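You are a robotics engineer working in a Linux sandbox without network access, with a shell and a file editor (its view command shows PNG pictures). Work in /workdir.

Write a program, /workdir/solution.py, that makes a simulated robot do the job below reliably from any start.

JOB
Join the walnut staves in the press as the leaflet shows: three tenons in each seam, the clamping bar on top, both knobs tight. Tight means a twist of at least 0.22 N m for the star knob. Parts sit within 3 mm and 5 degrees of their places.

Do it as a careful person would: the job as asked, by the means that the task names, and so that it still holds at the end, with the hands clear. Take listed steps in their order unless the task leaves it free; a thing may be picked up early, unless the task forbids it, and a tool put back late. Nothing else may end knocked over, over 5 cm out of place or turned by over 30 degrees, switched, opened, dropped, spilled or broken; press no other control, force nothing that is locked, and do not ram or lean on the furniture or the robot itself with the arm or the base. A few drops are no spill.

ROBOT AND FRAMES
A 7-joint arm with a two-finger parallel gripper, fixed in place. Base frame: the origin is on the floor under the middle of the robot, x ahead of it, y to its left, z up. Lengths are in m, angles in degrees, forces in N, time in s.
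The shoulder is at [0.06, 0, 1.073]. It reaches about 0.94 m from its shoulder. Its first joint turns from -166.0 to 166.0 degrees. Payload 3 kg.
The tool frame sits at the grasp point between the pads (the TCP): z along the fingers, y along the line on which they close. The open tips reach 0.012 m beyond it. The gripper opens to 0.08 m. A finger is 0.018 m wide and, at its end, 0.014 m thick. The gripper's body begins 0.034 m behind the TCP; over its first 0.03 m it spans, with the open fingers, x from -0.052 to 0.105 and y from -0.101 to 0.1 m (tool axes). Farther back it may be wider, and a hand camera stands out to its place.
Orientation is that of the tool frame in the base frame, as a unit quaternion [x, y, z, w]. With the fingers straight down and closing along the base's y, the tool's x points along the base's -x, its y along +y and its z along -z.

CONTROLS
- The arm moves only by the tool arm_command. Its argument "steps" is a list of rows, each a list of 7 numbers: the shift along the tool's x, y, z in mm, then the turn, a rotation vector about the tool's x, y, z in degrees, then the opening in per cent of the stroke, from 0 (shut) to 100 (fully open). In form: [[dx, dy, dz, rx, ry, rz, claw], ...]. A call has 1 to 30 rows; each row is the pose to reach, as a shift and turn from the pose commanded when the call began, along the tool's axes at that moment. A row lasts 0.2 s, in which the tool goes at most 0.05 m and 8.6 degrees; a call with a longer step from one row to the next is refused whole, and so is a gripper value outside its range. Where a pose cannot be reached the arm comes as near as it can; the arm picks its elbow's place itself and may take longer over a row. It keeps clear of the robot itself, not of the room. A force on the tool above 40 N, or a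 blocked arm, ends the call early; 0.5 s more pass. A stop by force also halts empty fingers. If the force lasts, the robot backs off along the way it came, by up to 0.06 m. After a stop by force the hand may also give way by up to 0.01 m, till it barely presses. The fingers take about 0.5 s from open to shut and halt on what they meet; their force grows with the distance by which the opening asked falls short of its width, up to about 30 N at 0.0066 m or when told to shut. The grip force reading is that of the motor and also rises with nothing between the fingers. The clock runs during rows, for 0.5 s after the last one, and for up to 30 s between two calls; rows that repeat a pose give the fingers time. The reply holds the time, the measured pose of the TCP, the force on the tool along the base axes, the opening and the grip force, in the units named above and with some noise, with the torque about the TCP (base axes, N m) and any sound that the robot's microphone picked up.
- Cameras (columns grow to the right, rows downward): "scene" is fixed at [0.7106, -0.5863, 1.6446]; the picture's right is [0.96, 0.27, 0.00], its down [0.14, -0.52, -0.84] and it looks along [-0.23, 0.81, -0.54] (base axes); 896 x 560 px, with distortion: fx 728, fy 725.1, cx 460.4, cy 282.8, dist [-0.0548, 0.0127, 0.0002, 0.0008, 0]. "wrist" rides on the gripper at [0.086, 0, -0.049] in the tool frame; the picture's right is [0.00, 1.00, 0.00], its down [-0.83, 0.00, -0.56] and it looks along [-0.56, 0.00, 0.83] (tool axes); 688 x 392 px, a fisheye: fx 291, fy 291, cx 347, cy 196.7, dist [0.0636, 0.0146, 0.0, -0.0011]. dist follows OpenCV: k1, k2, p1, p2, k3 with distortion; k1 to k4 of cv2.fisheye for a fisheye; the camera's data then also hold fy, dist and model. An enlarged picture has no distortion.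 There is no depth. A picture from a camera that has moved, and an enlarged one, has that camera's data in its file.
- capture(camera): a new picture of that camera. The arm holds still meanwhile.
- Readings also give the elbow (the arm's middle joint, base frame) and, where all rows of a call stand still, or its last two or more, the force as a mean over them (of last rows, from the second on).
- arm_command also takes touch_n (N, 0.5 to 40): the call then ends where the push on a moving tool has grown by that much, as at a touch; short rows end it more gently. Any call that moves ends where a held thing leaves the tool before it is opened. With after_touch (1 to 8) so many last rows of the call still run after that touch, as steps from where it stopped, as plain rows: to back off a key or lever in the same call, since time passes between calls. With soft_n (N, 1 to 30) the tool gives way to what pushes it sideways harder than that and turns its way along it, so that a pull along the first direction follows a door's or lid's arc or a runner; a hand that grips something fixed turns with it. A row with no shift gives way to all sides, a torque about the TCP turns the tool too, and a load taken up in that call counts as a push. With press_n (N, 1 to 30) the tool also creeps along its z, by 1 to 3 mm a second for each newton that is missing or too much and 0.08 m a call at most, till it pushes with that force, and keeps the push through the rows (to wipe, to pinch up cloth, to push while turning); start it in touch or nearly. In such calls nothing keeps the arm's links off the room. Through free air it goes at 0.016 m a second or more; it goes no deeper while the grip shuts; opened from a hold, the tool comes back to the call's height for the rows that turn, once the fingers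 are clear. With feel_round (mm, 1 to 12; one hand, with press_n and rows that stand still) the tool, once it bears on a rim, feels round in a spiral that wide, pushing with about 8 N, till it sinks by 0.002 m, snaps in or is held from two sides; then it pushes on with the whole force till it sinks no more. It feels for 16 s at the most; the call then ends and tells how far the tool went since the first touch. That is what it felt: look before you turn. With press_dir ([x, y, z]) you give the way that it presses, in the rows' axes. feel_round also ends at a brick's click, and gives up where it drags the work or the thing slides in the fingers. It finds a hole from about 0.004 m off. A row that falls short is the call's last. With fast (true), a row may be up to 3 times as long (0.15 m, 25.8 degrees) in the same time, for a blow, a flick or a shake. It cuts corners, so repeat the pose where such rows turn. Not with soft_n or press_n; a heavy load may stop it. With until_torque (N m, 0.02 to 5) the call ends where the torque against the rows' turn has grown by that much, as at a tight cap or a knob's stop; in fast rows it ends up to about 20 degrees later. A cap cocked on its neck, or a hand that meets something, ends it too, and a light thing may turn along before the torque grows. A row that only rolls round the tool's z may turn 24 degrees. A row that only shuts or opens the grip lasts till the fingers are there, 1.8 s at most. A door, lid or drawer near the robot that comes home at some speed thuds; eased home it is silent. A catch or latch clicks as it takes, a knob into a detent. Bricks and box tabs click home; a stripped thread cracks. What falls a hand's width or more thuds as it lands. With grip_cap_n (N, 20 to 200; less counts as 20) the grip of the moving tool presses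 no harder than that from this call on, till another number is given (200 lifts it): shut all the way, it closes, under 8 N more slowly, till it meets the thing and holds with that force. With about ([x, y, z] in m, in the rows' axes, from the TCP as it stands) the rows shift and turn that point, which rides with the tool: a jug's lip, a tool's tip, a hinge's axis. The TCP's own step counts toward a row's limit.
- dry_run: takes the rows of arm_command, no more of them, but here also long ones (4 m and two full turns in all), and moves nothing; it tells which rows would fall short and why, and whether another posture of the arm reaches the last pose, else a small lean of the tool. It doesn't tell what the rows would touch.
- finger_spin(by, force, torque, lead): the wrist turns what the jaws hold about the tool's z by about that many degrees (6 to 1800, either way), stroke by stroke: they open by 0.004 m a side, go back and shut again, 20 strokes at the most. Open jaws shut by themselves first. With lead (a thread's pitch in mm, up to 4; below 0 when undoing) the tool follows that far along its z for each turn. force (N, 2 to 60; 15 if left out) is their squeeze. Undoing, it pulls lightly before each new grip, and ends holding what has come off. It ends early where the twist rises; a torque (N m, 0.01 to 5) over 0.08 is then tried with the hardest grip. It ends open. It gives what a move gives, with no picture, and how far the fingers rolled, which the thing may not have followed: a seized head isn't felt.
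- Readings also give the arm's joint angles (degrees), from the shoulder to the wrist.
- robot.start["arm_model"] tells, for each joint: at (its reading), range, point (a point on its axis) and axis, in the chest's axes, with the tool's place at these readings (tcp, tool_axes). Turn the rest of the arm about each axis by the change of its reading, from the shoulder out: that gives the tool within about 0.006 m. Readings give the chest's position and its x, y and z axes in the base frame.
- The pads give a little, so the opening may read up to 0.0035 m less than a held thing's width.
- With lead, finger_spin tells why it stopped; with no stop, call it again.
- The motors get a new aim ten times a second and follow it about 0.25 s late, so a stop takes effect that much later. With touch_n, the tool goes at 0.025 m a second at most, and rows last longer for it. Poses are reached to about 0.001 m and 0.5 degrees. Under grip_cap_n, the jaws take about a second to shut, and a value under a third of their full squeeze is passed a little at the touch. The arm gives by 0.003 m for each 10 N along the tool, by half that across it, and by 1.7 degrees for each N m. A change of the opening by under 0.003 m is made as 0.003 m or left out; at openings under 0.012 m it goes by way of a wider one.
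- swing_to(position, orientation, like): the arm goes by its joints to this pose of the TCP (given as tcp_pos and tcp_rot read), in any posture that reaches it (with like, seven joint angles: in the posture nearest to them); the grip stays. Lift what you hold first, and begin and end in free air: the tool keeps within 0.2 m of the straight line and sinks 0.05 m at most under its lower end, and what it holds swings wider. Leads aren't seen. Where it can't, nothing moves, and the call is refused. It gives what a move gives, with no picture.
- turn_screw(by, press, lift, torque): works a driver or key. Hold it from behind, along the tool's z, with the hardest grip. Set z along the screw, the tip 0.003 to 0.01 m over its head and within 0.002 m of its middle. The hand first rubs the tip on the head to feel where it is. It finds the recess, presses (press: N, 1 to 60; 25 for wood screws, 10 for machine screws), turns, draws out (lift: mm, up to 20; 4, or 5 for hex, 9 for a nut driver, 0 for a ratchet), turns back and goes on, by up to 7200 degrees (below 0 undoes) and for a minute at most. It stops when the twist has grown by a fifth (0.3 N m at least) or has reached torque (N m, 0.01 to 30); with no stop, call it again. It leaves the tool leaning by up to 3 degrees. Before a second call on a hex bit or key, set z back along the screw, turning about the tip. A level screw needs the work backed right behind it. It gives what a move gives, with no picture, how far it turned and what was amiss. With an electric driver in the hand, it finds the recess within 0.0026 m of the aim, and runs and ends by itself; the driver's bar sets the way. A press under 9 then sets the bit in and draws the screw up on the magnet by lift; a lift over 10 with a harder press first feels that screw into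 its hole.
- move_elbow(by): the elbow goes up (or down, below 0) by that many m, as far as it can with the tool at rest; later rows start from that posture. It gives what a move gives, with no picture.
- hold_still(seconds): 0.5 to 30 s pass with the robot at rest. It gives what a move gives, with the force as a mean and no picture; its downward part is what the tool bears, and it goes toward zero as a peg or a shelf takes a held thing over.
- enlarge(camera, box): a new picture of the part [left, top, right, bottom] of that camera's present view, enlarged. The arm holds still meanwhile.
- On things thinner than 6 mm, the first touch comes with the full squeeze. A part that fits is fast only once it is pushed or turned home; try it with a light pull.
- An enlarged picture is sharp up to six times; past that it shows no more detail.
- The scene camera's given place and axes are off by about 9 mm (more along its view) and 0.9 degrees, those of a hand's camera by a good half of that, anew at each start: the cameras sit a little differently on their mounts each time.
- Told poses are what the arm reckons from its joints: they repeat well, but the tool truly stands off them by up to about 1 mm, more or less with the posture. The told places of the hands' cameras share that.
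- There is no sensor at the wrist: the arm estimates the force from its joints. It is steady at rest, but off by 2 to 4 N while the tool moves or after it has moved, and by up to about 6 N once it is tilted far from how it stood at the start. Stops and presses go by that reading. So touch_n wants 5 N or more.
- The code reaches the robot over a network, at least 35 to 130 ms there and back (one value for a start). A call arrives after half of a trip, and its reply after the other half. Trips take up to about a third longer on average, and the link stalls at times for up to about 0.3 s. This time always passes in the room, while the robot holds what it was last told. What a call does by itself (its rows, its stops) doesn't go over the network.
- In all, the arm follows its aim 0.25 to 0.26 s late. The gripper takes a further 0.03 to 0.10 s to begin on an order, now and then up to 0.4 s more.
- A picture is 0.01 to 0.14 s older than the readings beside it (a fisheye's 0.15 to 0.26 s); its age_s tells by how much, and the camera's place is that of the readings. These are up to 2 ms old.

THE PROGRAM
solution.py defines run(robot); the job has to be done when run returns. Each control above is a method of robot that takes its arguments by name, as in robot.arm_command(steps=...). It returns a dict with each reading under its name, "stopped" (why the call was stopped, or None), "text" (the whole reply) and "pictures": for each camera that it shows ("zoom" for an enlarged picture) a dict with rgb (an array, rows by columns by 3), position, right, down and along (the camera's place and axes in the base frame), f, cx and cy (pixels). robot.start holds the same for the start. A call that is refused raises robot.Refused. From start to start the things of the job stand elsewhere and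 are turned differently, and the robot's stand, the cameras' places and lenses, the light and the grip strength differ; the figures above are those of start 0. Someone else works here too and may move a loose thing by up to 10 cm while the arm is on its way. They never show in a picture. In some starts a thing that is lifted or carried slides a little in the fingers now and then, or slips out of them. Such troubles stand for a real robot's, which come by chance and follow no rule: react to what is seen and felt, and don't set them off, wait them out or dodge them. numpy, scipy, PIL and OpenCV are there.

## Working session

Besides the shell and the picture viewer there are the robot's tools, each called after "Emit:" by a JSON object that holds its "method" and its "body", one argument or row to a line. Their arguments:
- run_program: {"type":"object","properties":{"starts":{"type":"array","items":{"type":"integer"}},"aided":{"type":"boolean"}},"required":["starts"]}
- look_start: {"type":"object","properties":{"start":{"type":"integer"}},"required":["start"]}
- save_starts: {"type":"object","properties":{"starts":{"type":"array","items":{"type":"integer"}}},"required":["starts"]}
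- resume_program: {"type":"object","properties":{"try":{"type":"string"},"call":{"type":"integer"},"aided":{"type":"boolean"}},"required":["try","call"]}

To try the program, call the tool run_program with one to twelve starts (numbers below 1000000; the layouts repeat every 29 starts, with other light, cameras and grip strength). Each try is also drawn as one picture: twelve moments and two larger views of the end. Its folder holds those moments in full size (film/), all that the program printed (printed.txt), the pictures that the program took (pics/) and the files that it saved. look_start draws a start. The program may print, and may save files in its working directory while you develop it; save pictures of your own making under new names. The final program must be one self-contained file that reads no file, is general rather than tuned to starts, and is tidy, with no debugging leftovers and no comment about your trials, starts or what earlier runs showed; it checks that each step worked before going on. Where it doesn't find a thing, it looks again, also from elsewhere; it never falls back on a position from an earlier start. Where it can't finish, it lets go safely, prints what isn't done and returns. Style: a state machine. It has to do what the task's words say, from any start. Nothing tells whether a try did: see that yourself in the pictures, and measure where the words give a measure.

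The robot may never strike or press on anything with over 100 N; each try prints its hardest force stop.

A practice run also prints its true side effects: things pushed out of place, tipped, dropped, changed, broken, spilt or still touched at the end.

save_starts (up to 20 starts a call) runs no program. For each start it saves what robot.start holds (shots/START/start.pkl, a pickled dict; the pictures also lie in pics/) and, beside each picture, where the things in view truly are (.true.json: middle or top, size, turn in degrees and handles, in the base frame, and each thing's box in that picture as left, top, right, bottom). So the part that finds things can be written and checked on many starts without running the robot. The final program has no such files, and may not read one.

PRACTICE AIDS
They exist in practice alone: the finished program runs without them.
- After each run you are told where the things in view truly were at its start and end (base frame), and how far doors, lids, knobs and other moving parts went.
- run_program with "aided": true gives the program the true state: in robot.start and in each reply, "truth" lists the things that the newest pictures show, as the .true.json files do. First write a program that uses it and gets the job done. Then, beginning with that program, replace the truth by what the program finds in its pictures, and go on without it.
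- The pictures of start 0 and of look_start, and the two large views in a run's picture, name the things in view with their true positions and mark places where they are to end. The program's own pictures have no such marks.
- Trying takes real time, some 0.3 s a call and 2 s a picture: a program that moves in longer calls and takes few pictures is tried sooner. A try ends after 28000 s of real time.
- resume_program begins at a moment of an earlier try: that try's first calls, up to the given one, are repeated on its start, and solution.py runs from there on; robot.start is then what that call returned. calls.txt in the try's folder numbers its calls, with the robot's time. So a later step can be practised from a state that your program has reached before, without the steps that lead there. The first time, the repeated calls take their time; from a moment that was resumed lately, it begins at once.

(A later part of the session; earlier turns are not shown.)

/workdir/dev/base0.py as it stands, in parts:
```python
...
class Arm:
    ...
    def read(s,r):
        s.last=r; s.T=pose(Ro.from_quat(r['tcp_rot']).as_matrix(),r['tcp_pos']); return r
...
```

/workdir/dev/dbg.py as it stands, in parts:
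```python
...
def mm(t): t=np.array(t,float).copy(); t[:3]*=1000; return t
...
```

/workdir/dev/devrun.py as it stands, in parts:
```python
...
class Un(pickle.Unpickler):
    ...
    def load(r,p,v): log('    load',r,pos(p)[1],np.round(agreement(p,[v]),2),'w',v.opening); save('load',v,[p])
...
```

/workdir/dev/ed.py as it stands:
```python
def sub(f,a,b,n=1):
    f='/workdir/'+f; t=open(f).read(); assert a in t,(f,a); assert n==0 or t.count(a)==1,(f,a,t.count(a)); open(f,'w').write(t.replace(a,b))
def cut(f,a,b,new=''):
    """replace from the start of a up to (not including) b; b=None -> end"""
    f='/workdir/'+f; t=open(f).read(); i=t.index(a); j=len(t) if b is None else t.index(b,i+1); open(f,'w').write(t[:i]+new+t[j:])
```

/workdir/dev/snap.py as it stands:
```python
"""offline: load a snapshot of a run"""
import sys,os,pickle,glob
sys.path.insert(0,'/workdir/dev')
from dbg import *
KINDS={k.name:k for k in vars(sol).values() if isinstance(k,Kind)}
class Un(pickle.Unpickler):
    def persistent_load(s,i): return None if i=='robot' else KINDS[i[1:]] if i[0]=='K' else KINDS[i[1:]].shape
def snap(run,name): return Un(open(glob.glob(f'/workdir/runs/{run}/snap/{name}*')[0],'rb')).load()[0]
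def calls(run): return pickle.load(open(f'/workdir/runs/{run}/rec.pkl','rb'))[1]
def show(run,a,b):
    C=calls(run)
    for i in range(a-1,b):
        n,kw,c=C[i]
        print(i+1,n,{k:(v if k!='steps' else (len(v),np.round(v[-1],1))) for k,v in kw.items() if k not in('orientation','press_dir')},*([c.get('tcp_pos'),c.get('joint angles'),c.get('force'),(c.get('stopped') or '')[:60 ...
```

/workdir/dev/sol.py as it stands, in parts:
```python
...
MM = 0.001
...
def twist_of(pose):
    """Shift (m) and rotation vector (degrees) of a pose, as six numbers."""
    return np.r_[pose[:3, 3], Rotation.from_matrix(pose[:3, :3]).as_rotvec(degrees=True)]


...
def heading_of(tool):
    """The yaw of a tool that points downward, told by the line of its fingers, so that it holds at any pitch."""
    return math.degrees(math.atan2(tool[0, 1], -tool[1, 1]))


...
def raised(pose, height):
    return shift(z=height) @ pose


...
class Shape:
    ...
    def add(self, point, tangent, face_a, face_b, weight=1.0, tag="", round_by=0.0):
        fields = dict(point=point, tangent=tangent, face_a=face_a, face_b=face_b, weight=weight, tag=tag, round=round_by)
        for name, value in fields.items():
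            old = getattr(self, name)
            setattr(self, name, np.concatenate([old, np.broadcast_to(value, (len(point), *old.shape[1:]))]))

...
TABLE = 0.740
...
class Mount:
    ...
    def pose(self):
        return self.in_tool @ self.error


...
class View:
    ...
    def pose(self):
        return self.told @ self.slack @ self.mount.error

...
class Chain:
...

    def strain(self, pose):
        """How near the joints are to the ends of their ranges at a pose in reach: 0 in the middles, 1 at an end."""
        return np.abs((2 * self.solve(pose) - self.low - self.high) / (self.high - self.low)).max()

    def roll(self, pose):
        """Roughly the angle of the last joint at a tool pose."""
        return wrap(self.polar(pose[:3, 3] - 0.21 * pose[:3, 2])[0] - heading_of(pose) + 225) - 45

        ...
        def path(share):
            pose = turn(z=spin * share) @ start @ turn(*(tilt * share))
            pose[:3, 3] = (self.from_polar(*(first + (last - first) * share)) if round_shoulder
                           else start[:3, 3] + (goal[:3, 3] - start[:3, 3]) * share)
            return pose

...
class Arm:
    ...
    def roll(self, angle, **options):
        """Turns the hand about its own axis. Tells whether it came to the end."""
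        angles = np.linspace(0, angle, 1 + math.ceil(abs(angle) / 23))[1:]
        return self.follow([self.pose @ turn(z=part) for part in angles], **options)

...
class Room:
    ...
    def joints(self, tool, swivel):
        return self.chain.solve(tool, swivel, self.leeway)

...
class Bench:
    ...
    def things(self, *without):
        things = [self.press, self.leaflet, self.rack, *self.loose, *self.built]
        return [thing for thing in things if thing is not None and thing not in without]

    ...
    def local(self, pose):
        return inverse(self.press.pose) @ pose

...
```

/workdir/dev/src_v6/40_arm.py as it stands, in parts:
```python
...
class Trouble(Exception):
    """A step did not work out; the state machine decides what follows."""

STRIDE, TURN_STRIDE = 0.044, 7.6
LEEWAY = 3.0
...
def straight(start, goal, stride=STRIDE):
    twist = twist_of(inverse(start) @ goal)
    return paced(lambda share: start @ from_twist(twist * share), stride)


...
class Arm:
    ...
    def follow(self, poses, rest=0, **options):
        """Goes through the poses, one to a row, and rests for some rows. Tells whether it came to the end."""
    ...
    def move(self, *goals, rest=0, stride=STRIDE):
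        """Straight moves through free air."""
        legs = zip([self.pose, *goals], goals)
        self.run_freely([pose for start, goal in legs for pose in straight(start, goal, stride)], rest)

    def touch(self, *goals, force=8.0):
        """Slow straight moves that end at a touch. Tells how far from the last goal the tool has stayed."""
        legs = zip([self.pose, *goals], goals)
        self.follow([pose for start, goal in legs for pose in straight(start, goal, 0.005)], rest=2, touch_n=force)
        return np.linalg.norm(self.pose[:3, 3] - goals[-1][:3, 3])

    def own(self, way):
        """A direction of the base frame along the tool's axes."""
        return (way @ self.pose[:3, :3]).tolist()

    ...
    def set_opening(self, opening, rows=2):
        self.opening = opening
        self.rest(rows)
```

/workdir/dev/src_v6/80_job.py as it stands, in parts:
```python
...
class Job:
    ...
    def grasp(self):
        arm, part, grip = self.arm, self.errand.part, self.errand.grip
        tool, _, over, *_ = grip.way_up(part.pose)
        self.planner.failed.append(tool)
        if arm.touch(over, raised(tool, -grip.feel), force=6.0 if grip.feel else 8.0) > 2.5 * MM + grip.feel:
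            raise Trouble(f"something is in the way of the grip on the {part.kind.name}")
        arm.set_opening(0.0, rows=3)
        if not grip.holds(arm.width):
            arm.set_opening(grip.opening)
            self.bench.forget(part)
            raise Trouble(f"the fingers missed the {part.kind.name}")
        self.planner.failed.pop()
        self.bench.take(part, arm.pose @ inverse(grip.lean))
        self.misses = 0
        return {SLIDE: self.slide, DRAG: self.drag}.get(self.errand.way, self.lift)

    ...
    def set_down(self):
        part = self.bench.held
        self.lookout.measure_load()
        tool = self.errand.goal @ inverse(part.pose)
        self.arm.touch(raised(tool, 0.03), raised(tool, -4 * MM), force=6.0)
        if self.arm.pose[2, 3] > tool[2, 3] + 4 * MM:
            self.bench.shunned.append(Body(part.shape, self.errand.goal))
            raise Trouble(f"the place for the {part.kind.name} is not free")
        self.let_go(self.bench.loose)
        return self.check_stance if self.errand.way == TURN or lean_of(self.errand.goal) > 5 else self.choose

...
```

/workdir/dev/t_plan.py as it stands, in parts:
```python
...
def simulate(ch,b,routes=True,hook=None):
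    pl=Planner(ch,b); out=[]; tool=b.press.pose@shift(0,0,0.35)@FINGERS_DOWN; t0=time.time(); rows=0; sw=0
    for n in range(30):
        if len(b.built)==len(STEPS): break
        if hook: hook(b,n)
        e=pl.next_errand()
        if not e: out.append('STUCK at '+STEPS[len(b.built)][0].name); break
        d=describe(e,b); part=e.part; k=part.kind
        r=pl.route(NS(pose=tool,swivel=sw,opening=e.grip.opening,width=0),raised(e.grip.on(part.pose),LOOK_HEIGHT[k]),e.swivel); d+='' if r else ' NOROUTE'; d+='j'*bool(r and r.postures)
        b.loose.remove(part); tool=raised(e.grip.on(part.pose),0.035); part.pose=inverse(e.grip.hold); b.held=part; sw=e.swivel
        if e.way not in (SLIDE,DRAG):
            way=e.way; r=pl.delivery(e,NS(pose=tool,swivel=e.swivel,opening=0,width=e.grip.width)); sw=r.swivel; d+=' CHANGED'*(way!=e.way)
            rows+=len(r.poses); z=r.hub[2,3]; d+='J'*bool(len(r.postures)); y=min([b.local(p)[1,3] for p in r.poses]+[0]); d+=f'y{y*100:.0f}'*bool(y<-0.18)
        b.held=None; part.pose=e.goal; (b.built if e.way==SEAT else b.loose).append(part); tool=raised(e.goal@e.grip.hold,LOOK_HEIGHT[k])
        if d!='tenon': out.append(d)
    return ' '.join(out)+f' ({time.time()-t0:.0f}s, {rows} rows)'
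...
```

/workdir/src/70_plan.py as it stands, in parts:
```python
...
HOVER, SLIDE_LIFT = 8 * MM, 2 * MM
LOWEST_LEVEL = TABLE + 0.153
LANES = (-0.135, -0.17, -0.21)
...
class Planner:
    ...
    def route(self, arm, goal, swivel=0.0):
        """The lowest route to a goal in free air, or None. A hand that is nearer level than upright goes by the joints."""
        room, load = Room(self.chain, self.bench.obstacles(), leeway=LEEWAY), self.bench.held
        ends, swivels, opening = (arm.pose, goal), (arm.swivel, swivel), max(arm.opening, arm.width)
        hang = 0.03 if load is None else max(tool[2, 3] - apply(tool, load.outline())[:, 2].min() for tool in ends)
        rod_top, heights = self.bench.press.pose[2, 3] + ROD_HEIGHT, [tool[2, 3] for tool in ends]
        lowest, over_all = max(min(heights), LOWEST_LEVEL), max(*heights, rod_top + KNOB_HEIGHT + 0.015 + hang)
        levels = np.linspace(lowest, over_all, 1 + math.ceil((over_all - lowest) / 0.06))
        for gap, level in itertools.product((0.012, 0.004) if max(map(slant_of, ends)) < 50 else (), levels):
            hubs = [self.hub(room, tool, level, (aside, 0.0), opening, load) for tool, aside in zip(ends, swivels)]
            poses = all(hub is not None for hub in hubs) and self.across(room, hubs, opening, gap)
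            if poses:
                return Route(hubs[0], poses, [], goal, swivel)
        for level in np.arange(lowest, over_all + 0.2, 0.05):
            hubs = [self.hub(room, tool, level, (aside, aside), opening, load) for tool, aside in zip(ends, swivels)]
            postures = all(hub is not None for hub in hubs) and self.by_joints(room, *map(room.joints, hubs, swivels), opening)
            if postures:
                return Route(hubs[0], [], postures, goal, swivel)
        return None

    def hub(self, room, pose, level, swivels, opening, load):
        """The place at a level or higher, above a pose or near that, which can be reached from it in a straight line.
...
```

```bash
cd /workdir && for r in 6 15 16 26 29; do echo == $r; W=150 dev/lg 030_start$r 0 9999 'DROP|fallen|TROUBLE|errand (turn|drag|None)|deliver turn' | sed 's/array//; s/the commanded pose.*//' | head -40; done
```

```text
== 6
[95 205s] DROP tenon [246.6 -157 187.7 -1.2 25.6 2.3] -1
[102 217s] TROUBLE carry the tenon has left the fingers
[129 259s] fallen tenon [200.1 -123.9 -15.6] (([216.6, -126.7, -14.6, 69.2, 65.7, 57.8]), 90, (0.93))
[129 259s] errand turn tenon Edge at [216.6 -126.7 -14.6 69.2 65.7 57.8] lean90 o4 slant16 l0 sw0 m0.3 cost0.0 -> False
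[132 271s] errand turn tenon Edge at [216.6 -127.2 -14.6 73.4 62.5 62.4] lean90 o-0 slant0 l0 sw0 m1.0 cost0.0 -> False
[138 285s] TROUBLE grasp the fingers missed the tenon
[168 331s] fallen tenon [199.8 -123.7 -15.2] (([216.6, -126.9, -14.3, 73.7, 62 , 62]), 90, (0.86))
[168 331s] errand turn tenon Edge at [216.6 -126.9 -14.3 73.7 62 62] lean90 o-0 slant0 l0 sw0 m1.0 cost0.0 -> False
[176 352s] deliver turn [359.6 20.4 -7.2 90 0 0] lean 90 slant 1 sw 0.0 miny -121.7
[193 394s] errand turn tenon Edge at [359.5 57.3 -14.3 0.4 -127.1 -127.1] lean90 o-0 slant22 l0 sw0 m1.0 cost1.0 -> False
[202 410s] deliver turn [329 -13.1 28.8 0 0 -0.1] lean 0 slant 68 sw 0.0 joints miny 0
[236 465s] TROUBLE carry the arm was stopped: stopped in row 7: the held thing left the tool; 
[265 512s] fallen tenon [330.8 -18.6 -13.9] (([329.6, -33.2, 20.2, 0 , 0 , -179.3]), 0, (0.93))
[265 512s] errand drag tenon TipG at [329.6 -33.2 20.2 0 0 -179.3] lean0 o-0 slant0 l0 sw0 m0.3 cost7.0 -> [343.8 -19.1 20.2 0 0 -179.3]
[301 574s] fallen tenon [323 -8.5 -13.9] (([322.5, 8.9, -14.9, 9.9, 124 , 126.6]), 89, (0.89))
[301 574s] errand drag tenon TipG at [322.5 8.9 -14.9 9.9 124 126.6] lean89 o1 slant0 l0 sw0 m0.3 cost7.0 -> [341.8 14.1 -14.9 9.9 124 126.6]
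[338 640s] fallen tenon [340 -3.3 -14] (([336.7, -25.5, -14.5, -6.7, -124.1, 124.1]), 90, (0.88))
[338 640s] errand turn tenon Edge at [336.7 -25.5 -14.5 -6.7 -124.1 124.1] lean90 o-0 slant22 l0 sw0 m1.0 cost1.0 -> False
[347 659s] deliver turn [319.2 -3.8 -11.2 -179.7 10.6 0] lean 180 slant 68 sw 0.0 joints miny 0
[358 676s] TROUBLE carry the tenon has left the fingers
[392 729s] fallen tenon [285.6 -17.6 -15.5] (([300.6, -14.3, -14.9, 61 , 81 , 81]), 90, (0.84))
[420 778s] fallen tenon [327.8 -67 11] (([327.2, -67.7, 32.6, -0.6, 10.4, -176.6]), 7, (0.85))
[420 778s] errand drag tenon TipG at [300.6 -14.3 -14.9 61 81 81] lean90 o-5 slant15 l0 sw0 m0.3 cost8.0 -> [339.2 -4 -14.9 61 81 81]
[456 845s] fallen tenon [311 -7.6 -15.8] (([329.5, -4.9, -15.8, 65.6, 79.7, 83]), 91, (0.94))
[482 891s] fallen tenon [327.8 -67.4 10] (([327.5, -67.5, 32.5, 9.4, 0.2, 2.9]), 9, (0.91))
[482 891s] errand turn tenon Edge at [329.5 -4.9 -15.8 65.6 79.7 83] lean91 o-1 slant6 l0 sw0 m1.0 cost0.4 -> False
[485 901s] errand turn tenon Edge at [329.7 -4.8 -15.2 66.2 77.6 85.3] lean89 o-4 slant14 l0 sw25 m1.0 cost0.0 -> False
[491 908s] errand turn tenon Edge at [330 -5.1 -14.1 61.1 80.8 80.9] lean90 o-7 slant10 l0 sw0 m1.0 cost0.0 -> False
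[501 923s] deliver turn [375.3 128.2 -7.2 16.7 -118.6 -118.7] lean 90 slant 10 sw 0.0 miny -13.5
[537 995s] errand turn tenon Edge at [386 88.7 -14.5 90.1 6.9 17.1] lean90 o-0 slant7 l0 sw0 m1.0 cost0.0 -> False
[545 1014s] deliver turn [409.5 130.1 -7.1 61.6 80.1 80.1] lean 90 slant 2 sw 0.0 miny 0
[559 1045s] errand turn tenon Edge at [409.4 131.4 -14.9 60.7 81.2 81.2] lean90 o0 slant22 l0 sw0 m1.0 cost1.0 -> False
[569 1063s] deliver turn [405.8 134.8 -11.1 -144.3 107.5 0.1] lean 180 slant 68 sw 0.0 joints miny 0
[702 1315s] DROP tenon [167.1 -146 188.3 -12.2 0 1.6] -0.6
[707 1324s] TROUBLE carry the tenon has left the fingers
[737 1372s] fallen tenon [153.8 -187.6 -13.4] (([144.7, -170 , -13.4, 29 , -110.7, -110.8]), 90, (0.76))
[737 1372s] errand turn tenon Edge at [144.7 -170 -13.4 29 -110.7 -110.8] lean90 o-0 slant22 l0 sw0 m1.0 cost1.0 -> False
[744 1388s] deliver turn [119.6 -139.6 28.9 0 0 -90] lean 0 slant 68 sw 0.0 joints miny 0
[931 1731s] TROUBLE carry the arm was stopped: stopped in row 5: the held thing left the tool; 
[960 1776s] fallen last outer stave [-287.8 -62.4 -13.9] (([-257 , -50 , -6.9, 70.1, 68.1, 68.2]), 90, (1.0))
== 15
[176 394s] DROP tenon [100.5 -119.7 137.6 -0.2 31.2 177] 1
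[181 402s] TROUBLE carry the tenon has left the fingers
[212 456s] fallen tenon [101.1 -68.6 -15.1] (([104 , -52.4, -14.7, 14.7, 119.8, 119.8]), 90, (0.94))
[212 456s] errand turn tenon Edge at [104 -52.4 -14.7 14.7 119.8 119.8] lean90 o-0 slant0 l0 sw0 m1.0 cost0.0 -> False
[221 480s] deliver turn [39.8 150.1 -7 0 127.3 127.3] lean 90 slant 1 sw 0.0 miny -58.9
[237 511s] errand turn tenon Edge at [40.7 112 -14.8 90 0.2 0.2] lean90 o0 slant22 l0 sw0 m1.0 cost1.0 -> False
[244 523s] deliver turn [39.8 160.1 -11 127.3 127.3 0] lean 180 slant 68 sw 0.0 joints miny 0
[280 583s] TROUBLE carry the arm was stopped: stopped in row 9: the held thing left the tool; 
[311 635s] fallen tenon [30.9 94.8 -13.5] (([39.3, 75.4, 21.7, 0 , 0 , -90.9]), 0, (0.95))
[461 952s] DROP tenon [341.2 -87.7 137.4 31.1 -9.2 143.2] 1
[467 967s] TROUBLE carry the tenon has left the fingers
[496 1011s] fallen tenon [297.8 -68.1 9.4] (([318 , -80 , 9.9, 82 , 44 , 44]), 90, (0.96))
[522 1057s] fallen tenon [277.7 -80.6 9.1] (([297.2, -74.5, 8.2, 73.1, 63.1, 63]), 90, (0.7))
[522 1057s] errand turn tenon Edge at [318 -80 9.9 82 44 44] lean90 o-0 slant22 l0 sw0 m1.0 cost2.0 -> False
[526 1068s] TROUBLE grasp something is in the way of the grip on the tenon
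[548 1102s] errand turn tenon Edge at [318.1 -79.9 9.6 82 44 44] lean90 o7 slant10 l0 sw0 m1.0 cost0.0 -> False
[555 1114s] deliver turn [299.8 100.1 -14.1 69.3 -69.3 -69.3] lean 90 slant 9 sw 0.0 miny -61.3
[575 1154s] errand turn tenon Edge at [297.2 -74.5 8.2 73.1 63.1 63] lean90 o0 slant10 l0 sw0 m1.0 cost1.0 -> False
[582 1173s] TROUBLE grasp the fingers missed the tenon
[603 1206s] errand turn tenon Edge at [300 99.6 -14.7 69.3 -69.2 -69.3] lean90 o0 slant22 l0 sw0 m1.0 cost1.0 -> False
[610 1220s] deliver turn [338.7 110.4 -11.1 -127.1 -127.5 0] lean 180 slant 68 sw 0.0 joints miny 0
== 16
[88 176s] TROUBLE carry the arm was stopped: stopped in row 5: the held thing left the tool; 
[172 354s] DROP tenon [352.1 -134.1 137.9 0.6 30.6 177.2] 1
[178 366s] TROUBLE carry the tenon has left the fingers
[208 413s] fallen tenon [356.8 -31.2 -15] (([352 , -14.1, -13.7, -16.5, 125.8, 124.9]), 91, (0.76))
[208 413s] errand drag tenon TipG at [352 -14.1 -13.7 -16.5 125.8 124.9] lean91 o-3 slant0 l0 sw0 m0.3 cost7.0 -> [317.4 -34.1 -13.7 -16.5 125.8 124.9
[248 488s] fallen tenon [323.1 -49.2 -14.5] (([320.2, -32.7, -14.4, 5.4, -124.9, -124.7]), 90, (0.9))
[248 488s] errand turn tenon Edge at [320.2 -32.7 -14.4 5.4 -124.9 -124.7] lean90 o-0 slant0 l0 sw0 m1.0 cost0.0 -> False
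[256 509s] deliver turn [-119.2 -120.6 -7.1 0 127.3 127.3] lean 90 slant 1 sw 0.0 miny -138.9
[257 513s] TROUBLE carry the arm was stopped: stopped in row 5: the held thing left the tool; 
[287 562s] fallen tenon [404.2 -43 -13.1] (([401.2, -25.6, -14.3, 5.9, -124.6, -124.5]), 90, (0.97))
[287 562s] errand turn tenon Edge at [401.2 -25.6 -14.3 5.9 -124.6 -124.5] lean90 o-0 slant10 l0 sw0 m1.0 cost0.0 -> False
[296 583s] deliver turn [-119.2 -120.6 -7.1 0 127.3 127.3] lean 90 slant 9 sw 0.0 miny -145.9
[310 613s] errand turn tenon Edge at [-120.2 -118.8 -14.6 0.5 127 126.9] lean90 o0 slant22 l0 sw-25 m1.0 cost1.0 -> False
[314 622s] errand turn tenon Edge at [-119.7 -118.8 -14.8 0.5 127 127] lean90 o0 slant22 l0 sw50 m1.0 cost1.0 -> False
[328 643s] deliver turn [-99.2 -141.7 -11.1 180 -0.6 0.1] lean 180 slant 68 sw 0.0 joints miny 0
[588 1161s] DROP tenon [101.4 -134.8 223.9 -39 0.5 -175.4] 1
[593 1169s] TROUBLE carry the tenon has left the fingers
[620 1217s] fallen tenon [52.7 -152.1 -13.8] (([71.2, -147 , -13.5, 67 , 79.1, 86]), 91, (0.95))
[620 1217s] errand turn tenon Edge at [71.2 -147 -13.5 67 79.1 86] lean91 o-0 slant7 l0 sw50 m1.0 cost0.0 -> False
[633 1243s] deliver turn [-119.2 -120.6 -14.1 0 127.3 127.3] lean 90 slant 0 sw 0.0 miny -153.0
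[655 1282s] errand turn tenon Edge at [-120.7 -160.4 -14.4 90 -0.1 0] lean90 o-0 slant22 l0 sw50 m1.0 cost1.0 -> False
[668 1307s] deliver turn [-100.3 -142.2 28.9 0.1 -0.1 -179.5] lean 0 slant 68 sw 0.0 joints miny 0
== 26
[199 426s] DROP tenon [418.2 -136.5 138.4 20.2 -8.6 5.9] 1
[206 440s] TROUBLE carry the tenon has left the fingers
[251 515s] fallen tenon [119.1 -21.7 18.4] None
[279 573s] fallen tenon [119.1 -21.7 18.4] None
[377 786s] fallen tenon [119.6 -15.2 18.5] None
[405 840s] fallen tenon [119.6 -15.2 18.5] None
[471 969s] DROP tenon [-1.4 -46.9 224.4 0.1 -24.9 0.1] 1
[477 978s] TROUBLE carry the tenon has left the fingers
[504 1021s] fallen tenon [39.7 -68 -14] (([58.5, -72.1, -13.5, -71.1, 74.9, -82.5]), 91, (0.86))
[531 1073s] fallen tenon [119.1 -14.5 16.3] (([113.3, 5.7, 12.2, 0.1, -127.2, -127.3]), 90, (0.71))
[559 1121s] fallen tenon [119.1 -14.5 16.3] None
[559 1121s] errand drag tenon TipG at [58.5 -72.1 -13.5 -71.1 74.9 -82.5] lean91 o2 slant0 l0 sw0 m0.3 cost7.0 -> [41.1 -82.1 -13.5 -71.1 74.9 -82.5]
[594 1183s] fallen tenon [22.8 -76.1 -13.4] (([42.7, -81.5, -12.9, 69.2, 65.6, 55.1]), 91, (0.93))
[620 1232s] fallen tenon [118.2 -26.2 14.5] None
[648 1286s] fallen tenon [118.2 -26.2 14.5] None
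[648 1286s] errand turn tenon Edge at [42.7 -81.5 -12.9 69.2 65.6 55.1] lean91 o7 slant2 l0 sw0 m1.0 cost0.0 -> False
[656 1306s] deliver turn [-199.1 -119.6 -7.2 0 127.3 127.3] lean 90 slant 11 sw 0.0 miny -139.6
[669 1335s] errand turn tenon Edge at [-200 -120.7 -13.6 -6.9 123.4 124.5] lean90 o-0 slant6 l0 sw0 m1.0 cost0.0 -> False
[676 1350s] deliver turn [-199.1 -119.6 -7.2 0 127.3 127.3] lean 90 slant 11 sw 0.0 miny -139.7
[689 1376s] errand turn tenon Edge at [-199.6 -120.7 -14.7 0.6 -127 -127.1] lean90 o0 slant22 l0 sw50 m1.0 cost1.0 -> False
[702 1400s] deliver turn [-178.8 -143.4 -11.2 -180 -1.4 -0.1] lean 180 slant 68 sw 0.0 joints miny 0
[746 1473s] errand None
[746 1473s] TROUBLE choose no tenon is to be found
[791 1546s] fallen tenon [119.2 -19.7 17.1] None
[818 1592s] fallen tenon [119.2 -19.7 17.1] None
[818 1592s] errand None
[818 1592s] TROUBLE choose no tenon is to be found
[868 1674s] fallen tenon [119.6 -19.5 18.6] None
[896 1722s] fallen tenon [119.6 -19.5 18.6] None
[896 1722s] errand None
[896 1722s] TROUBLE choose no tenon is to be found
== 29
[306 649s] TROUBLE lift the arm was stopped: stopped in row 6: the held thing left the tool; 
[333 695s] fallen tenon [456.9 26.1 -13.4] (([449 , 43 , -14.1, 20.1, -116.6, -116.7]), 90, (0.91))
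[333 695s] errand drag tenon TipG at [449 43 -14.1 20.1 -116.6 -116.7] lean90 o-0 slant0 l0 sw0 m0.3 cost7.0 -> [469 43 -14.1 20.1 -116.6 -116.7]
[368 762s] fallen tenon [474.3 26.6 -13.7] (([466.7, 43.4, -14.8, 20.8, -116.2, -116.3]), 90, (0.97))
[368 762s] errand turn tenon Edge at [466.7 43.4 -14.8 20.8 -116.2 -116.3] lean90 o-6 slant0 l0 sw0 m1.0 cost0.4 -> False
[376 786s] deliver turn [432.8 -72.6 -13.8 58.5 83.9 84] lean 90 slant 1 sw 0.0 miny -85.4
[391 817s] errand turn tenon Edge at [432.9 -71.8 -14.3 63.7 81.8 87.2] lean90 o-0 slant5 l0 sw0 m1.0 cost0.0 -> False
[398 830s] deliver turn [389.7 -70.1 -13.9 20.5 -116.4 -116.5] lean 90 slant 1 sw 0.0 miny -88.9
[399 836s] TROUBLE carry the arm was stopped: stopped in row 19: the held thing left the tool; 
[429 884s] fallen tenon [411.1 -95.3 -14.6] (([405.9, -116.5, -14.5, 89.8, -7.4, -7.4]), 90, (0.94))
[429 884s] errand turn tenon Edge at [405.9 -116.5 -14.5 89.8 -7.4 -7.4] lean90 o-0 slant22 l0 sw0 m1.0 cost1.0 -> False
[437 901s] deliver turn [400.3 -109.5 29.1 0 0 90] lean 0 slant 68 sw 0.0 joints miny 0
```

```bash
cd /workdir && for r in 15 29; do echo == $r; W=150 dev/lg 030_start$r 0 9999 | grep -A9 -B2 "true_up" | grep -E "built|true_up|touch|ends|TROUBLE" | head -50; done; for r in 6 7 8 10 12 14 16; do W=100 dev/lg 030_start$r 0 9999 'ends'; done; python3 - <<'E'
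import sys; sys.path.insert(0,'dev')
from snap import *
show('030_start7',555,559)
j=snap('030_start7','556_drag'); b=j.bench
for p in b.things()+[b.held]: print(getattr(getattr(p,'kind',None),'name',None),np.round(mm(twist_of(b.local(p.pose if not getattr(p,'held',0) else j.arm.pose@p.pose)))))
print(np.round(mm(twist_of(b.local(j.errand.goal)))),np.round(mm(twist_of(b.local(j.arm.pose)))),heading_of(b.local(j.arm.pose)))
E
```

```text
== 15
== 29
[277 584s] built [-0.8 0.9 167.5 0.3 -0.1 0] True 1.0
[277 584s] true_up
[280 592s] touch [0.5 -1 0.5 -0.1 0 -0.1] F [0.1, 0.3, 0.6] w 0.0379
[282 595s] touch [0.2 -0.4 0 0 0 0] F [0.1, -0.5, -0.2] w 0.0238
[285 598s] built [0.3 1.4 167.2 0.5 -0.1 -0.1] True 1.0
[540 1095s] built [-2.9 2 223.1 0.3 -0.3 0] True 1.0
[546 1102s] ends [-1.6 0.9 223.2 0.5 -0.1 -0.1]
[546 1102s] true_up
[549 1112s] touch [-0.3 0.1 -0.3 0.1 -0.3 0.1] F [0.9, -0.5, 0.0] w 0.0379
[551 1114s] touch [-0.4 0 0.1 0 0 0] F [0.3, 0.7, 1.4] w 0.0238
[554 1118s] built [-2.1 1.1 222.9 0.3 -0.4 -0.2] True 1.0
[560 1126s] ends [-0.6 0.9 223.2 0.5 -0.1 -0.1]
[560 1126s] true_up
[563 1135s] touch [0.1 -0.3 -0.7 -0.1 0.2 -0.4] F [-0.1, -0.6, 0.4] w 0.0379
[565 1138s] touch [-0.6 0 0 0 0 0] F [-0.2, -0.7, 0.6] w 0.0238
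[568 1141s] built [-1.6 1.3 223.1 0.3 -0.3 -0.1] True 1.0
[574 1149s] ends [-0.6 0.9 223.2 0.5 -0.1 -0.1]
[574 1149s] true_up
[577 1159s] touch [-0.1 -0.1 -0.5 -0.1 0 -0.2] F [-0.2, 0.2, 1.7] w 0.0379
[579 1161s] touch [-0.2 0.4 0.2 0 0.1 0] F [0.6, 0.2, -0.2] w 0.0238
[582 1165s] built [-0.8 0.7 222.9 0.5 -0.3 -0.1] True 1.0
[588 1172s] ends [0.8 0.9 223.2 0.5 -0.1 -0.1]
[1067 1950s] ends [-0.8 -0.3 223.8 0.2 -0.1 0.2]
[818 1619s] ends [-0.2 0.6 223.4 0.1 0 -0.2]
[654 1302s] ends [-1 0.1 223.1 -0.1 0.1 0]
[616 1239s] ends [-0.3 -0.2 224 0.1 -0.1 0]
[827 1586s] ends [0.9 0.2 223.6 -0.1 0 -0.2]
[600 1208s] ends [-0.2 0.9 223.5 -0.3 -0.1 0.2]
[767 1481s] ends [-1.2 0.2 223.7 0.2 0.1 0]
555 arm_command {'steps': (18, array([ 1.3, -0.8, 59.2, -3.3, -2.2,  0.1,  0. ])), 'touch_n': 6.0} [0.5394, 0.1186, 0.7608] [13.0, 28.1, 0.6, 134.2, -8.8, 20.7, -158.0] [-1.1, 0.1, 3.2] stopped in row 17: the force on the tool changed by as much 
556 arm_command {'steps': (3, array([0., 0., 0., 0., 0., 0., 0.]))} [0.5394, 0.1186, 0.7608] [13.1, 28.1, 0.6, 134.2, -8.8, 20.7, -158.0] [-0.7, 0.2, 1.8] 
557 arm_command {'steps': (5, array([0., 0., 0., 0., 0., 0., 0.])), 'press_n': 6.0} [0.5396, 0.119, 0.7608] [13.0, 28.2, 0.7, 134.1, -8.8, 20.7, -158.1] [-1.5, -0.4, 4.2] 
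558 arm_command {'steps': (6, array([  4.8, -18.7,  -1.3,  -0.1,   0.1,   0. ,   0. ])), 'press_n': 6.0} [0.5432, 0.1326, 0.7604] [14.0, 28.9, 1.1, 132.6, -8.9, 21.7, -156.7] [-1.6, 0.4, 3.0] stopped in row 6: the force on the tool passed its limit at 
559 arm_command {'steps': (4, array([ -2.1,   3.3, -54.9,   0. ,   0. ,   0. ,   0. ]))} [0.5439, 0.1321, 0.8155] [12.4, 20.5, 2.8, 134.6, -7.9, 28.1, -157.7] [-1.1, 0.9, 1.5] 
None [0. 0. 0. 0. 0. 0.]
None [-287.  153.  -11.   60.   -1.   -1.]
rack [387. -70.   7.   0.  -0.   6.]
last outer stave [-338.  -82.   37.    1.    1.   93.]
bar [ -19. -151.    4.    0.   -0.  177.]
knob [  80. -110.    5.   -0.   -0.   59.]
knob [-440.   12.    5.    0.   -0.  -90.]
tenon [428. -66.  36.   0.  -0.   6.]
tenon [423. -19.  36.   0.  -0.   6.]
first outer stave [ 0. -0. 55.  0.  0.  0.]
tenon [-100.   -0.   74.    0.    0.    0.]
tenon [-0. -0. 74.  0.  0. -0.]
tenon [ 100.   -0.   74.   -0.    0. -180.]
inner stave [  0.   1. 111.   0.   0.   0.]
tenon [-100.    0.  130.    0.    0.    0.]
tenon [ -0.   1. 130.   0.   0.  -0.]
tenon [ 100.    0.  130.   -0.    0. -180.]
inner stave [  0.   1. 167.   0.   0.  -0.]
tenon [ 327. -145.  -15.   64.   77.   77.]
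[ 317. -127.  -14.   67.   75.   80.] [ 308. -147.    3.  163.   67.   -1.] 44.93643626837149
```

```bash
cd /workdir && PYTHONPATH=dev python3 - <<'E'
from ed import *
cut('src/40_arm.py','    def touch(self','    def own(self','''    def touch(self, *goals, force=8.0, last_stride=TOUCH_STRIDE):
        """Slow straight moves that end at a touch. Tells how far from the last goal the tool has stayed."""
        legs = zip([self.pose, *goals], goals, [TOUCH_STRIDE] * (len(goals) - 1) + [last_stride])
        self.follow([pose for leg in legs for pose in straight(*leg)], rest=2, touch_n=force)
        return np.linalg.norm(self.pose[:3, 3] - goals[-1][:3, 3])

    def feel_down(self, over, level, depth):
        """Comes down by way of one pose to another, and creeps on below that till it touches. Tells how far it stays above."""
        self.touch(over, raised(level, depth), raised(level, -depth), force=6.0, last_stride=CREEP_STRIDE)
        return self.pose[2, 3] - level[2, 3]

''')
sub('src/40_arm.py','STRIDE, TURN_STRIDE = 0.044, 7.6','STRIDE, TOUCH_STRIDE, CREEP_STRIDE, TURN_STRIDE = 44 * MM, 5 * MM, 1.2 * MM, 7.6')
sub('src/80_job.py','''        if arm.touch(over, raised(tool, -grip.feel), force=6.0 if grip.feel else 8.0) > 2.5 * MM + grip.feel:
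            raise Trouble(f"something is in the way of the grip on the {part.kind.name}")
        arm.set_opening(0.0, rows=3)
''','''        if (arm.feel_down(over, tool, grip.feel) if grip.feel else arm.touch(over, tool)) > 2.5 * MM:
            raise Trouble(f"something is in the way of the grip on the {part.kind.name}")
        if grip.feel:
            arm.move(raised(arm.pose, 1 * MM))
        arm.set_opening(0.0, rows=3)
''')
sub('src/80_job.py','''        self.arm.touch(raised(tool, 0.03), raised(tool, -4 * MM), force=6.0)
        if self.arm.pose[2, 3] > tool[2, 3] + 4 * MM:
''','''        if self.arm.feel_down(raised(tool, 0.03), tool, 4 * MM) > 4 * MM:
''')
sub('src/70_plan.py','LOWEST_LEVEL = TABLE + 0.153','LOWEST_LEVEL, SMALL_LOAD_LEVEL = TABLE + 0.153, TABLE + 0.115')
sub('src/70_plan.py','''        """The lowest route to a goal in free air, or None. A hand that is nearer level than upright goes by the joints."""
''','''        """The lowest route to a goal in free air, or None. A hand that is nearer level than upright goes by the joints.

        A small part may go lower than the rest, so that it does not bounce off the bench if it falls.
        """
''')
sub('src/70_plan.py','''        levels = np.linspace(lowest, over_all, 1 + math.ceil((over_all - lowest) / 0.06))
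''','''        levels = list(np.linspace(lowest, over_all, 1 + math.ceil((over_all - lowest) / 0.06)))
        if load and not load.kind.is_long and min(heights) < SMALL_LOAD_LEVEL:
            levels.insert(0, SMALL_LOAD_LEVEL)
''')
sub('dev/t_plan.py',"rows+=len(r.poses); z=r.hub[2,3];","rows+=len(r.poses); z=r.hub[2,3]; d+='H'*bool(not k.is_long and z>TABLE+0.12);")
E
./build.sh; time dev/both.sh dev/t_plan.py $(seq 0 28) | cut -c1-330
```

```text
0 [baro18 carry 0.02,-0.10>0.48,-0.02,-90]y-21 firsto-18 tenons25 inner innero-36p12 tenonl3s50H tenonl-3 tenonl9 last o-36 baro18 knoby-19 knoby-18 (24s, 490 rows)
2 [bar carry 0.02,-0.11>0.04,-0.15,-3] first inner innero36s50 last  bar knoby-19 knob (13s, 436 rows)
4 [baro54 carry -0.01,-0.10>0.24,0.19,0] firsto-18 innero-36 innero-36 last  bars50 knoby-19 knob (13s, 471 rows)
6 [bar carry -0.02,-0.10>0.12,0.19,0] first inner innero54 last  bars-25 knob knob (14s, 401 rows)
8 [knobp-8 carry 0.02,0.19>0.36,0.10,60]H [bar carry -0.03,-0.12>-0.03,-0.14,1] first inner inner last  bar knoby-20 knobs25 (26s, 423 rows)
10 [bar carry -0.02,-0.10>0.00,-0.14,-2] firsto-18 tenons25 inner innero-36 last  bar knoby-19 knob (12s, 434 rows)
12 [knobp-8d-1s50 carry -0.17,0.09>-0.24,-0.08,0]H [baro18 carry 0.03,-0.10>0.28,0.10,0] first inner inner last  bars70 knob knob (24s, 443 rows)
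14 [knob carry 0.03,0.15>0.11,0.20,-94] [bar carry 0.02,-0.10>-0.01,-0.15,-3] first inner inner last  bar knobs-25H knob (31s, 442 rows)
16 [bar carry -0.02,-0.11>-0.04,-0.14,-0] first tenons25 tenons50H tenons50H inner innero-36 last  bar knoby-19 knob (12s, 446 rows)
18 [bar carry -0.01,-0.10>0.08,0.16,0] first inner innero-36 last  bars-25 knob knoby-19 (12s, 388 rows)
20 [bar carry -0.00,-0.09>-0.00,-0.14,0] firsto-36y-21 inner innero-18 last  bar knoby-22 knoby-20 (12s, 482 rows)
22 [bar carry -0.02,-0.11>0.24,-0.08,-0] first innero18d8 innero36 tenonl3 last  bar knob knob (20s, 457 rows)
24 [bar carry 0.01,-0.12>0.01,-0.14,2] first inners70 innero36 last  bar knob knobs25H (11s, 407 rows)
26 [bar carry 0.06,-0.12>0.06,-0.14,3] firsto-18 inner innero36l13s70 last  bar knoby-21 knoby-20 (24s, 397 rows)
28 [knobl-13d-1 carry -0.05,0.14>-0.20,-0.14,0] [bar carry 0.03,-0.11>0.48,-0.02,-90] first innerl-7 innero-36p22l35d8s50 last  bar knoby-20 knob (73s, 436 rows)
1 [baro18 carry -0.02,-0.10>0.24,-0.14,180] first tenons25 innero-18s70 inner last  bar knob knoby-19 (20s, 529 rows)
3 [knobp12l7s70 carry -0.18,0.09>-0.12,-0.17,-60]H [bar carry -0.02,-0.12>0.52,0.07,-90] first innero-36 innero-54 last  bar knoby-19 knob (20s, 502 rows)
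5 [bar carry -0.02,-0.09>0.08,0.16,0] first tenons25 tenons50 tenons70H inner tenons25 tenons25 inner last  bars-25 knoby-19 knob (13s, 430 rows)
7 [knobp12d-1ks25 carry -0.14,0.09>-0.40,0.04,-60]H [knob carry 0.03,0.11>0.08,-0.11,60] first inner inner last  bar knob knob (40s, 480 rows)
9 [bar carry -0.03,-0.11>0.52,-0.02,-90] firstl20d8s25 inner innero54p22y-21 last  bar knoby-19 knob (12s, 441 rows)
11 [knobp22 carry -0.08,0.13>-0.08,-0.17,0]H [baro36 carry 0.00,-0.10>0.48,-0.02,-90]y-21 first tenons25 tenons70H innero-18 innero-54l13 last  bar knoby-20 knob (18s, 492 rows)
13 [bar carry 0.01,-0.12>-0.00,-0.14,0] first inner innero-36 last  bar knoby-20 knoby-19 (11s, 403 rows)
15 [knob carry -0.04,0.17>0.24,0.19,0] [knobs-25 carry 0.11,0.11>0.16,0.20,165] first inner innery-21 last  barl7d2 knobs-25H knobs-25H (66s, 424 rows)
17 [bar carry -0.04,-0.12>-0.04,-0.14,-1] first inner inner last  bar knoby-20 knoby-23 (9s, 425 rows)
19 [baro-36p-8l-13d-4 carry 0.00,0.07>0.12,0.19,0] firsto-18y-21 tenons25 tenons25 innero-18 inner last  bars-25 knob knob (14s, 438 rows)
21 [bar carry 0.01,-0.10>0.08,0.19,0] first tenons25 tenons50H tenons50H innero-18y-21 tenons25 inner last  bars-25 knob knob (13s, 464 rows)
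23 [knobp-8d-1s50 carry -0.08,0.12>-0.24,-0.08,180]H [bar carry 0.01,-0.11>-0.05,-0.14,-178] firstd8 innero-18s70 innero18l-13 tenonp-8d1 last  bar knoby-18 knob (16s, 485 rows)
25 [bar carry 0.01,-0.10>0.52,-0.02,-90] first inners-70 innerl-7 last  bar knob knoby-19 (13s, 422 rows)
27 [bar carry 0.05,-0.09>0.32,0.10,0] firsto-18y-21 innero18d8s25 tenony-18 innerl20 tenony-20 last  bars50 knob knoby-19 (19s, 375 rows)
real	5m21.263s
user	9m57.359s
sys	0m0.322s
```

```bash
cd /workdir && cat build.sh src/00_head.py src/10_geometry.py src/50_eyes.py && python3 - <<'E'
import ast,re,collections
t=open('dev/sol.py').read(); tree=ast.parse(t)
names=collections.Counter(re.findall(r'[A-Za-z_][A-Za-z_0-9]*',t))
defs=set()
for n in ast.walk(tree):
    if isinstance(n,(ast.FunctionDef,ast.ClassDef)): defs.add(n.name)
    if isinstance(n,ast.Name) and isinstance(n.ctx,ast.Store): defs.add(n.id)
    if isinstance(n,ast.Attribute) and isinstance(n.ctx,ast.Store): defs.add(n.attr)
    if isinstance(n,ast.arg): defs.add(n.arg)
    if isinstance(n,ast.alias): defs.add(n.asname or n.name)
print([d for d in defs if names[d]<2])
for f in ast.walk(tree):
    if isinstance(f,ast.FunctionDef):
        st={n.id for n in ast.walk(f) if isinstance(n,ast.Name) and isinstance(n.ctx,ast.Store)}|{a.arg for a in f.args.args}
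        ld={n.id for n in ast.walk(f) if isinstance(n,ast.Name) and isinstance(n.ctx,ast.Load)}
        u=st-ld-{'_','self'}
        if u: print(f.name,u)
L=t.split('\n'); print(len(L),max(map(len,L)),sum(len(l)>120 for l in L),sum(len(l)>130 for l in L))
E
```

```text
#!/bin/bash
cd /workdir && python3 - <<'P'
import glob,re
t='\n\n\n'.join(open(f).read().strip('\n') for f in sorted(glob.glob('src/*.py')))+'\n'
open('dev/sol.py','w').write(t)
P
"""Joins four walnut staves in the press, with three tenons in each seam, the bar and two knobs.

Every part is found by fitting its edges to enlarged pictures of the wrist camera, whose mount is
calibrated on the press. A state machine fetches, carries, seats and checks one part after the other.
Lengths are in metres and angles in degrees; a pose is a 4 x 4 matrix.
"""
import collections
import functools
import itertools
import math

import cv2
import numpy as np
from scipy.optimize import least_squares
from scipy.spatial.transform import Rotation

MM = 0.001


# ---------------------------------------------------------------- poses

UP = np.array([0.0, 0.0, 1.0])


def unit(v):
    v = np.asarray(v, float)
    return v / np.maximum(np.linalg.norm(v, axis=-1, keepdims=True), 1e-12)


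def wrap(degrees, period=360.0):
    return (degrees + period / 2) % period - period / 2


def shift(x=0.0, y=0.0, z=0.0):
    pose = np.eye(4)
    pose[:3, 3] = x, y, z
    return pose


def turn(x=0.0, y=0.0, z=0.0):
    """The pose turned by a rotation vector in degrees."""
    pose = np.eye(4)
    pose[:3, :3] = Rotation.from_rotvec([x, y, z], degrees=True).as_matrix()
    return pose


def inverse(pose):
    back = np.eye(4)
    back[:3, :3] = pose[:3, :3].T
    back[:3, 3] = -pose[:3, :3].T @ pose[:3, 3]
    return back


def apply(pose, points):
    return np.asarray(points, float) @ pose[:3, :3].T + pose[:3, 3]


def twist_of(pose):
    """Shift (m) and rotation vector (degrees) of a pose, as six numbers."""
    return np.r_[pose[:3, 3], Rotation.from_matrix(pose[:3, :3]).as_rotvec(degrees=True)]


def from_twist(twist):
    return shift(*twist[:3]) @ turn(*twist[3:])


def in_own_axes(spread, pose):
    """The spread of a twist, given along some axes, along those of a pose in their frame."""
    return np.sqrt(np.reshape(spread, (2, 3)) ** 2 @ pose[:3, :3] ** 2).ravel()


def yaw_of(pose):
    return math.degrees(math.atan2(pose[1, 0], pose[0, 0]))


def heading_of(tool):
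    """The yaw of a tool that points downward, told by the line of its fingers, so that it holds at any pitch."""
    return math.degrees(math.atan2(tool[0, 1], -tool[1, 1]))


def lean_of(pose):
    """The angle between a pose's z axis and straight up."""
    return math.degrees(math.acos(np.clip(pose[2, 2], -1, 1)))


def upright(x, y, z, yaw):
    return shift(x, y, z) @ turn(z=yaw)


def raised(pose, height):
    return shift(z=height) @ pose


def at_height(pose, z):
    return raised(pose, z - pose[2, 3])


FINGERS_DOWN = turn(x=180)
# ---------------------------------------------------------------- the wrist camera

WRIST_CAMERA_AT = (0.086, 0.0, -0.049)
WRIST_CAMERA_SLANT = 34.2
SHARPEST_ZOOM = 6.0


class Eyes:
    """Takes enlarged pictures of given places, with the arm at rest."""

    def __init__(self, robot, arm):
        self.robot, self.arm = robot, arm
        picture = robot.start["pictures"]["wrist"]
        in_tool = inverse(arm.pose) @ told_pose(picture)
        in_tool[:3, 3] = WRIST_CAMERA_AT
        self.lens, self.mount = Lens(picture), Mount(in_tool)

    def shoot(self, points, margin=3.0):
        """An enlarged picture that holds those of the points that the camera has in view."""
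        lens = self.lens
        pixels = lens.project(apply(inverse(self.arm.pose @ self.mount.pose), points))
        pixels = pixels[lens.inside(pixels, -20)]
        if not len(pixels):
            raise Trouble("the place is outside the camera's view")
        low, high = np.maximum(pixels.min(axis=0) - margin, 0), np.minimum(pixels.max(axis=0) + margin, lens.size)
        half = np.maximum((high - low) / 2, lens.size / SHARPEST_ZOOM / 2)
        middle = np.clip((low + high) / 2, half, lens.size - half)
        box = [int(round(value)) for value in (*(middle - half), *(middle + half))]
        picture = self.robot.enlarge(camera="wrist", box=box)["pictures"]["zoom"]
        return View(picture, self.mount, self.arm.pose, self.arm.width)

    def facing(self, target, distance, yaw, slant=WRIST_CAMERA_SLANT):
        """The tool pose from which the camera looks at a target, slanted from straight down."""
        tool = turn(z=yaw) @ FINGERS_DOWN @ turn(y=WRIST_CAMERA_SLANT - slant)
        camera = tool @ self.mount.pose
        tool[:3, 3] = target - distance * camera[:3, 2] - camera[:3, 3]
        return tool


def box_points(pose, half):
    """The corners, edge middles and face middles of a box about a pose."""
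    return apply(pose, np.array(list(itertools.product((-1, 0, 1), repeat=3))) * half)
['strain']
box {'a'}
2696 132 54 2
```

```bash
cd /workdir && PYTHONPATH=dev python3 - <<'E'
from ed import *
cut('src/40_arm.py','    def strain(self','    def roll(self, pose)')
E
grep -n "def box" -A16 src/20_shapes.py; grep -rn "strain" dev/*.py | grep -v "^dev/sol.py" | head -3; ./build.sh; cp dev/sol.py solution.py; echo '{}' > dev/drops.json
```

```text
53:    def box(self, low, high, spacing, foot=1.0, bevel=0.0, **how):
54-        """A box's twelve edges; foot weighs the four lowest ones."""
55-        corners, axes = np.array([low, high], float), np.eye(3)
56-        weight = how.pop("weight", 1.0)
57-        for a, b, c in ((0, 1, 2), (1, 2, 0), (2, 0, 1)):
58-            for i, j in itertools.product((0, 1), repeat=2):
59-                ends = corners.copy()
60-                ends[:, b], ends[:, c] = corners[i, b], corners[j, c]
61-                face_a, face_b = axes[b] * (2 * i - 1), axes[c] * (2 * j - 1)
62-                lowest = face_a[2] + face_b[2] < 0
63-                if foot or not lowest:
64-                    self.line(*(ends - bevel * (face_a + face_b)), face_a, face_b, spacing,
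65-                              weight=weight * (foot if lowest else 1), **how)
66-        self.solid(low, high, 0.3 * MM + bevel)
67-
68-    def beam(self, length, width, height, **how):
69-        """A long box below the origin. Only its ends tell where it lies along its length, so they count for more."""
```

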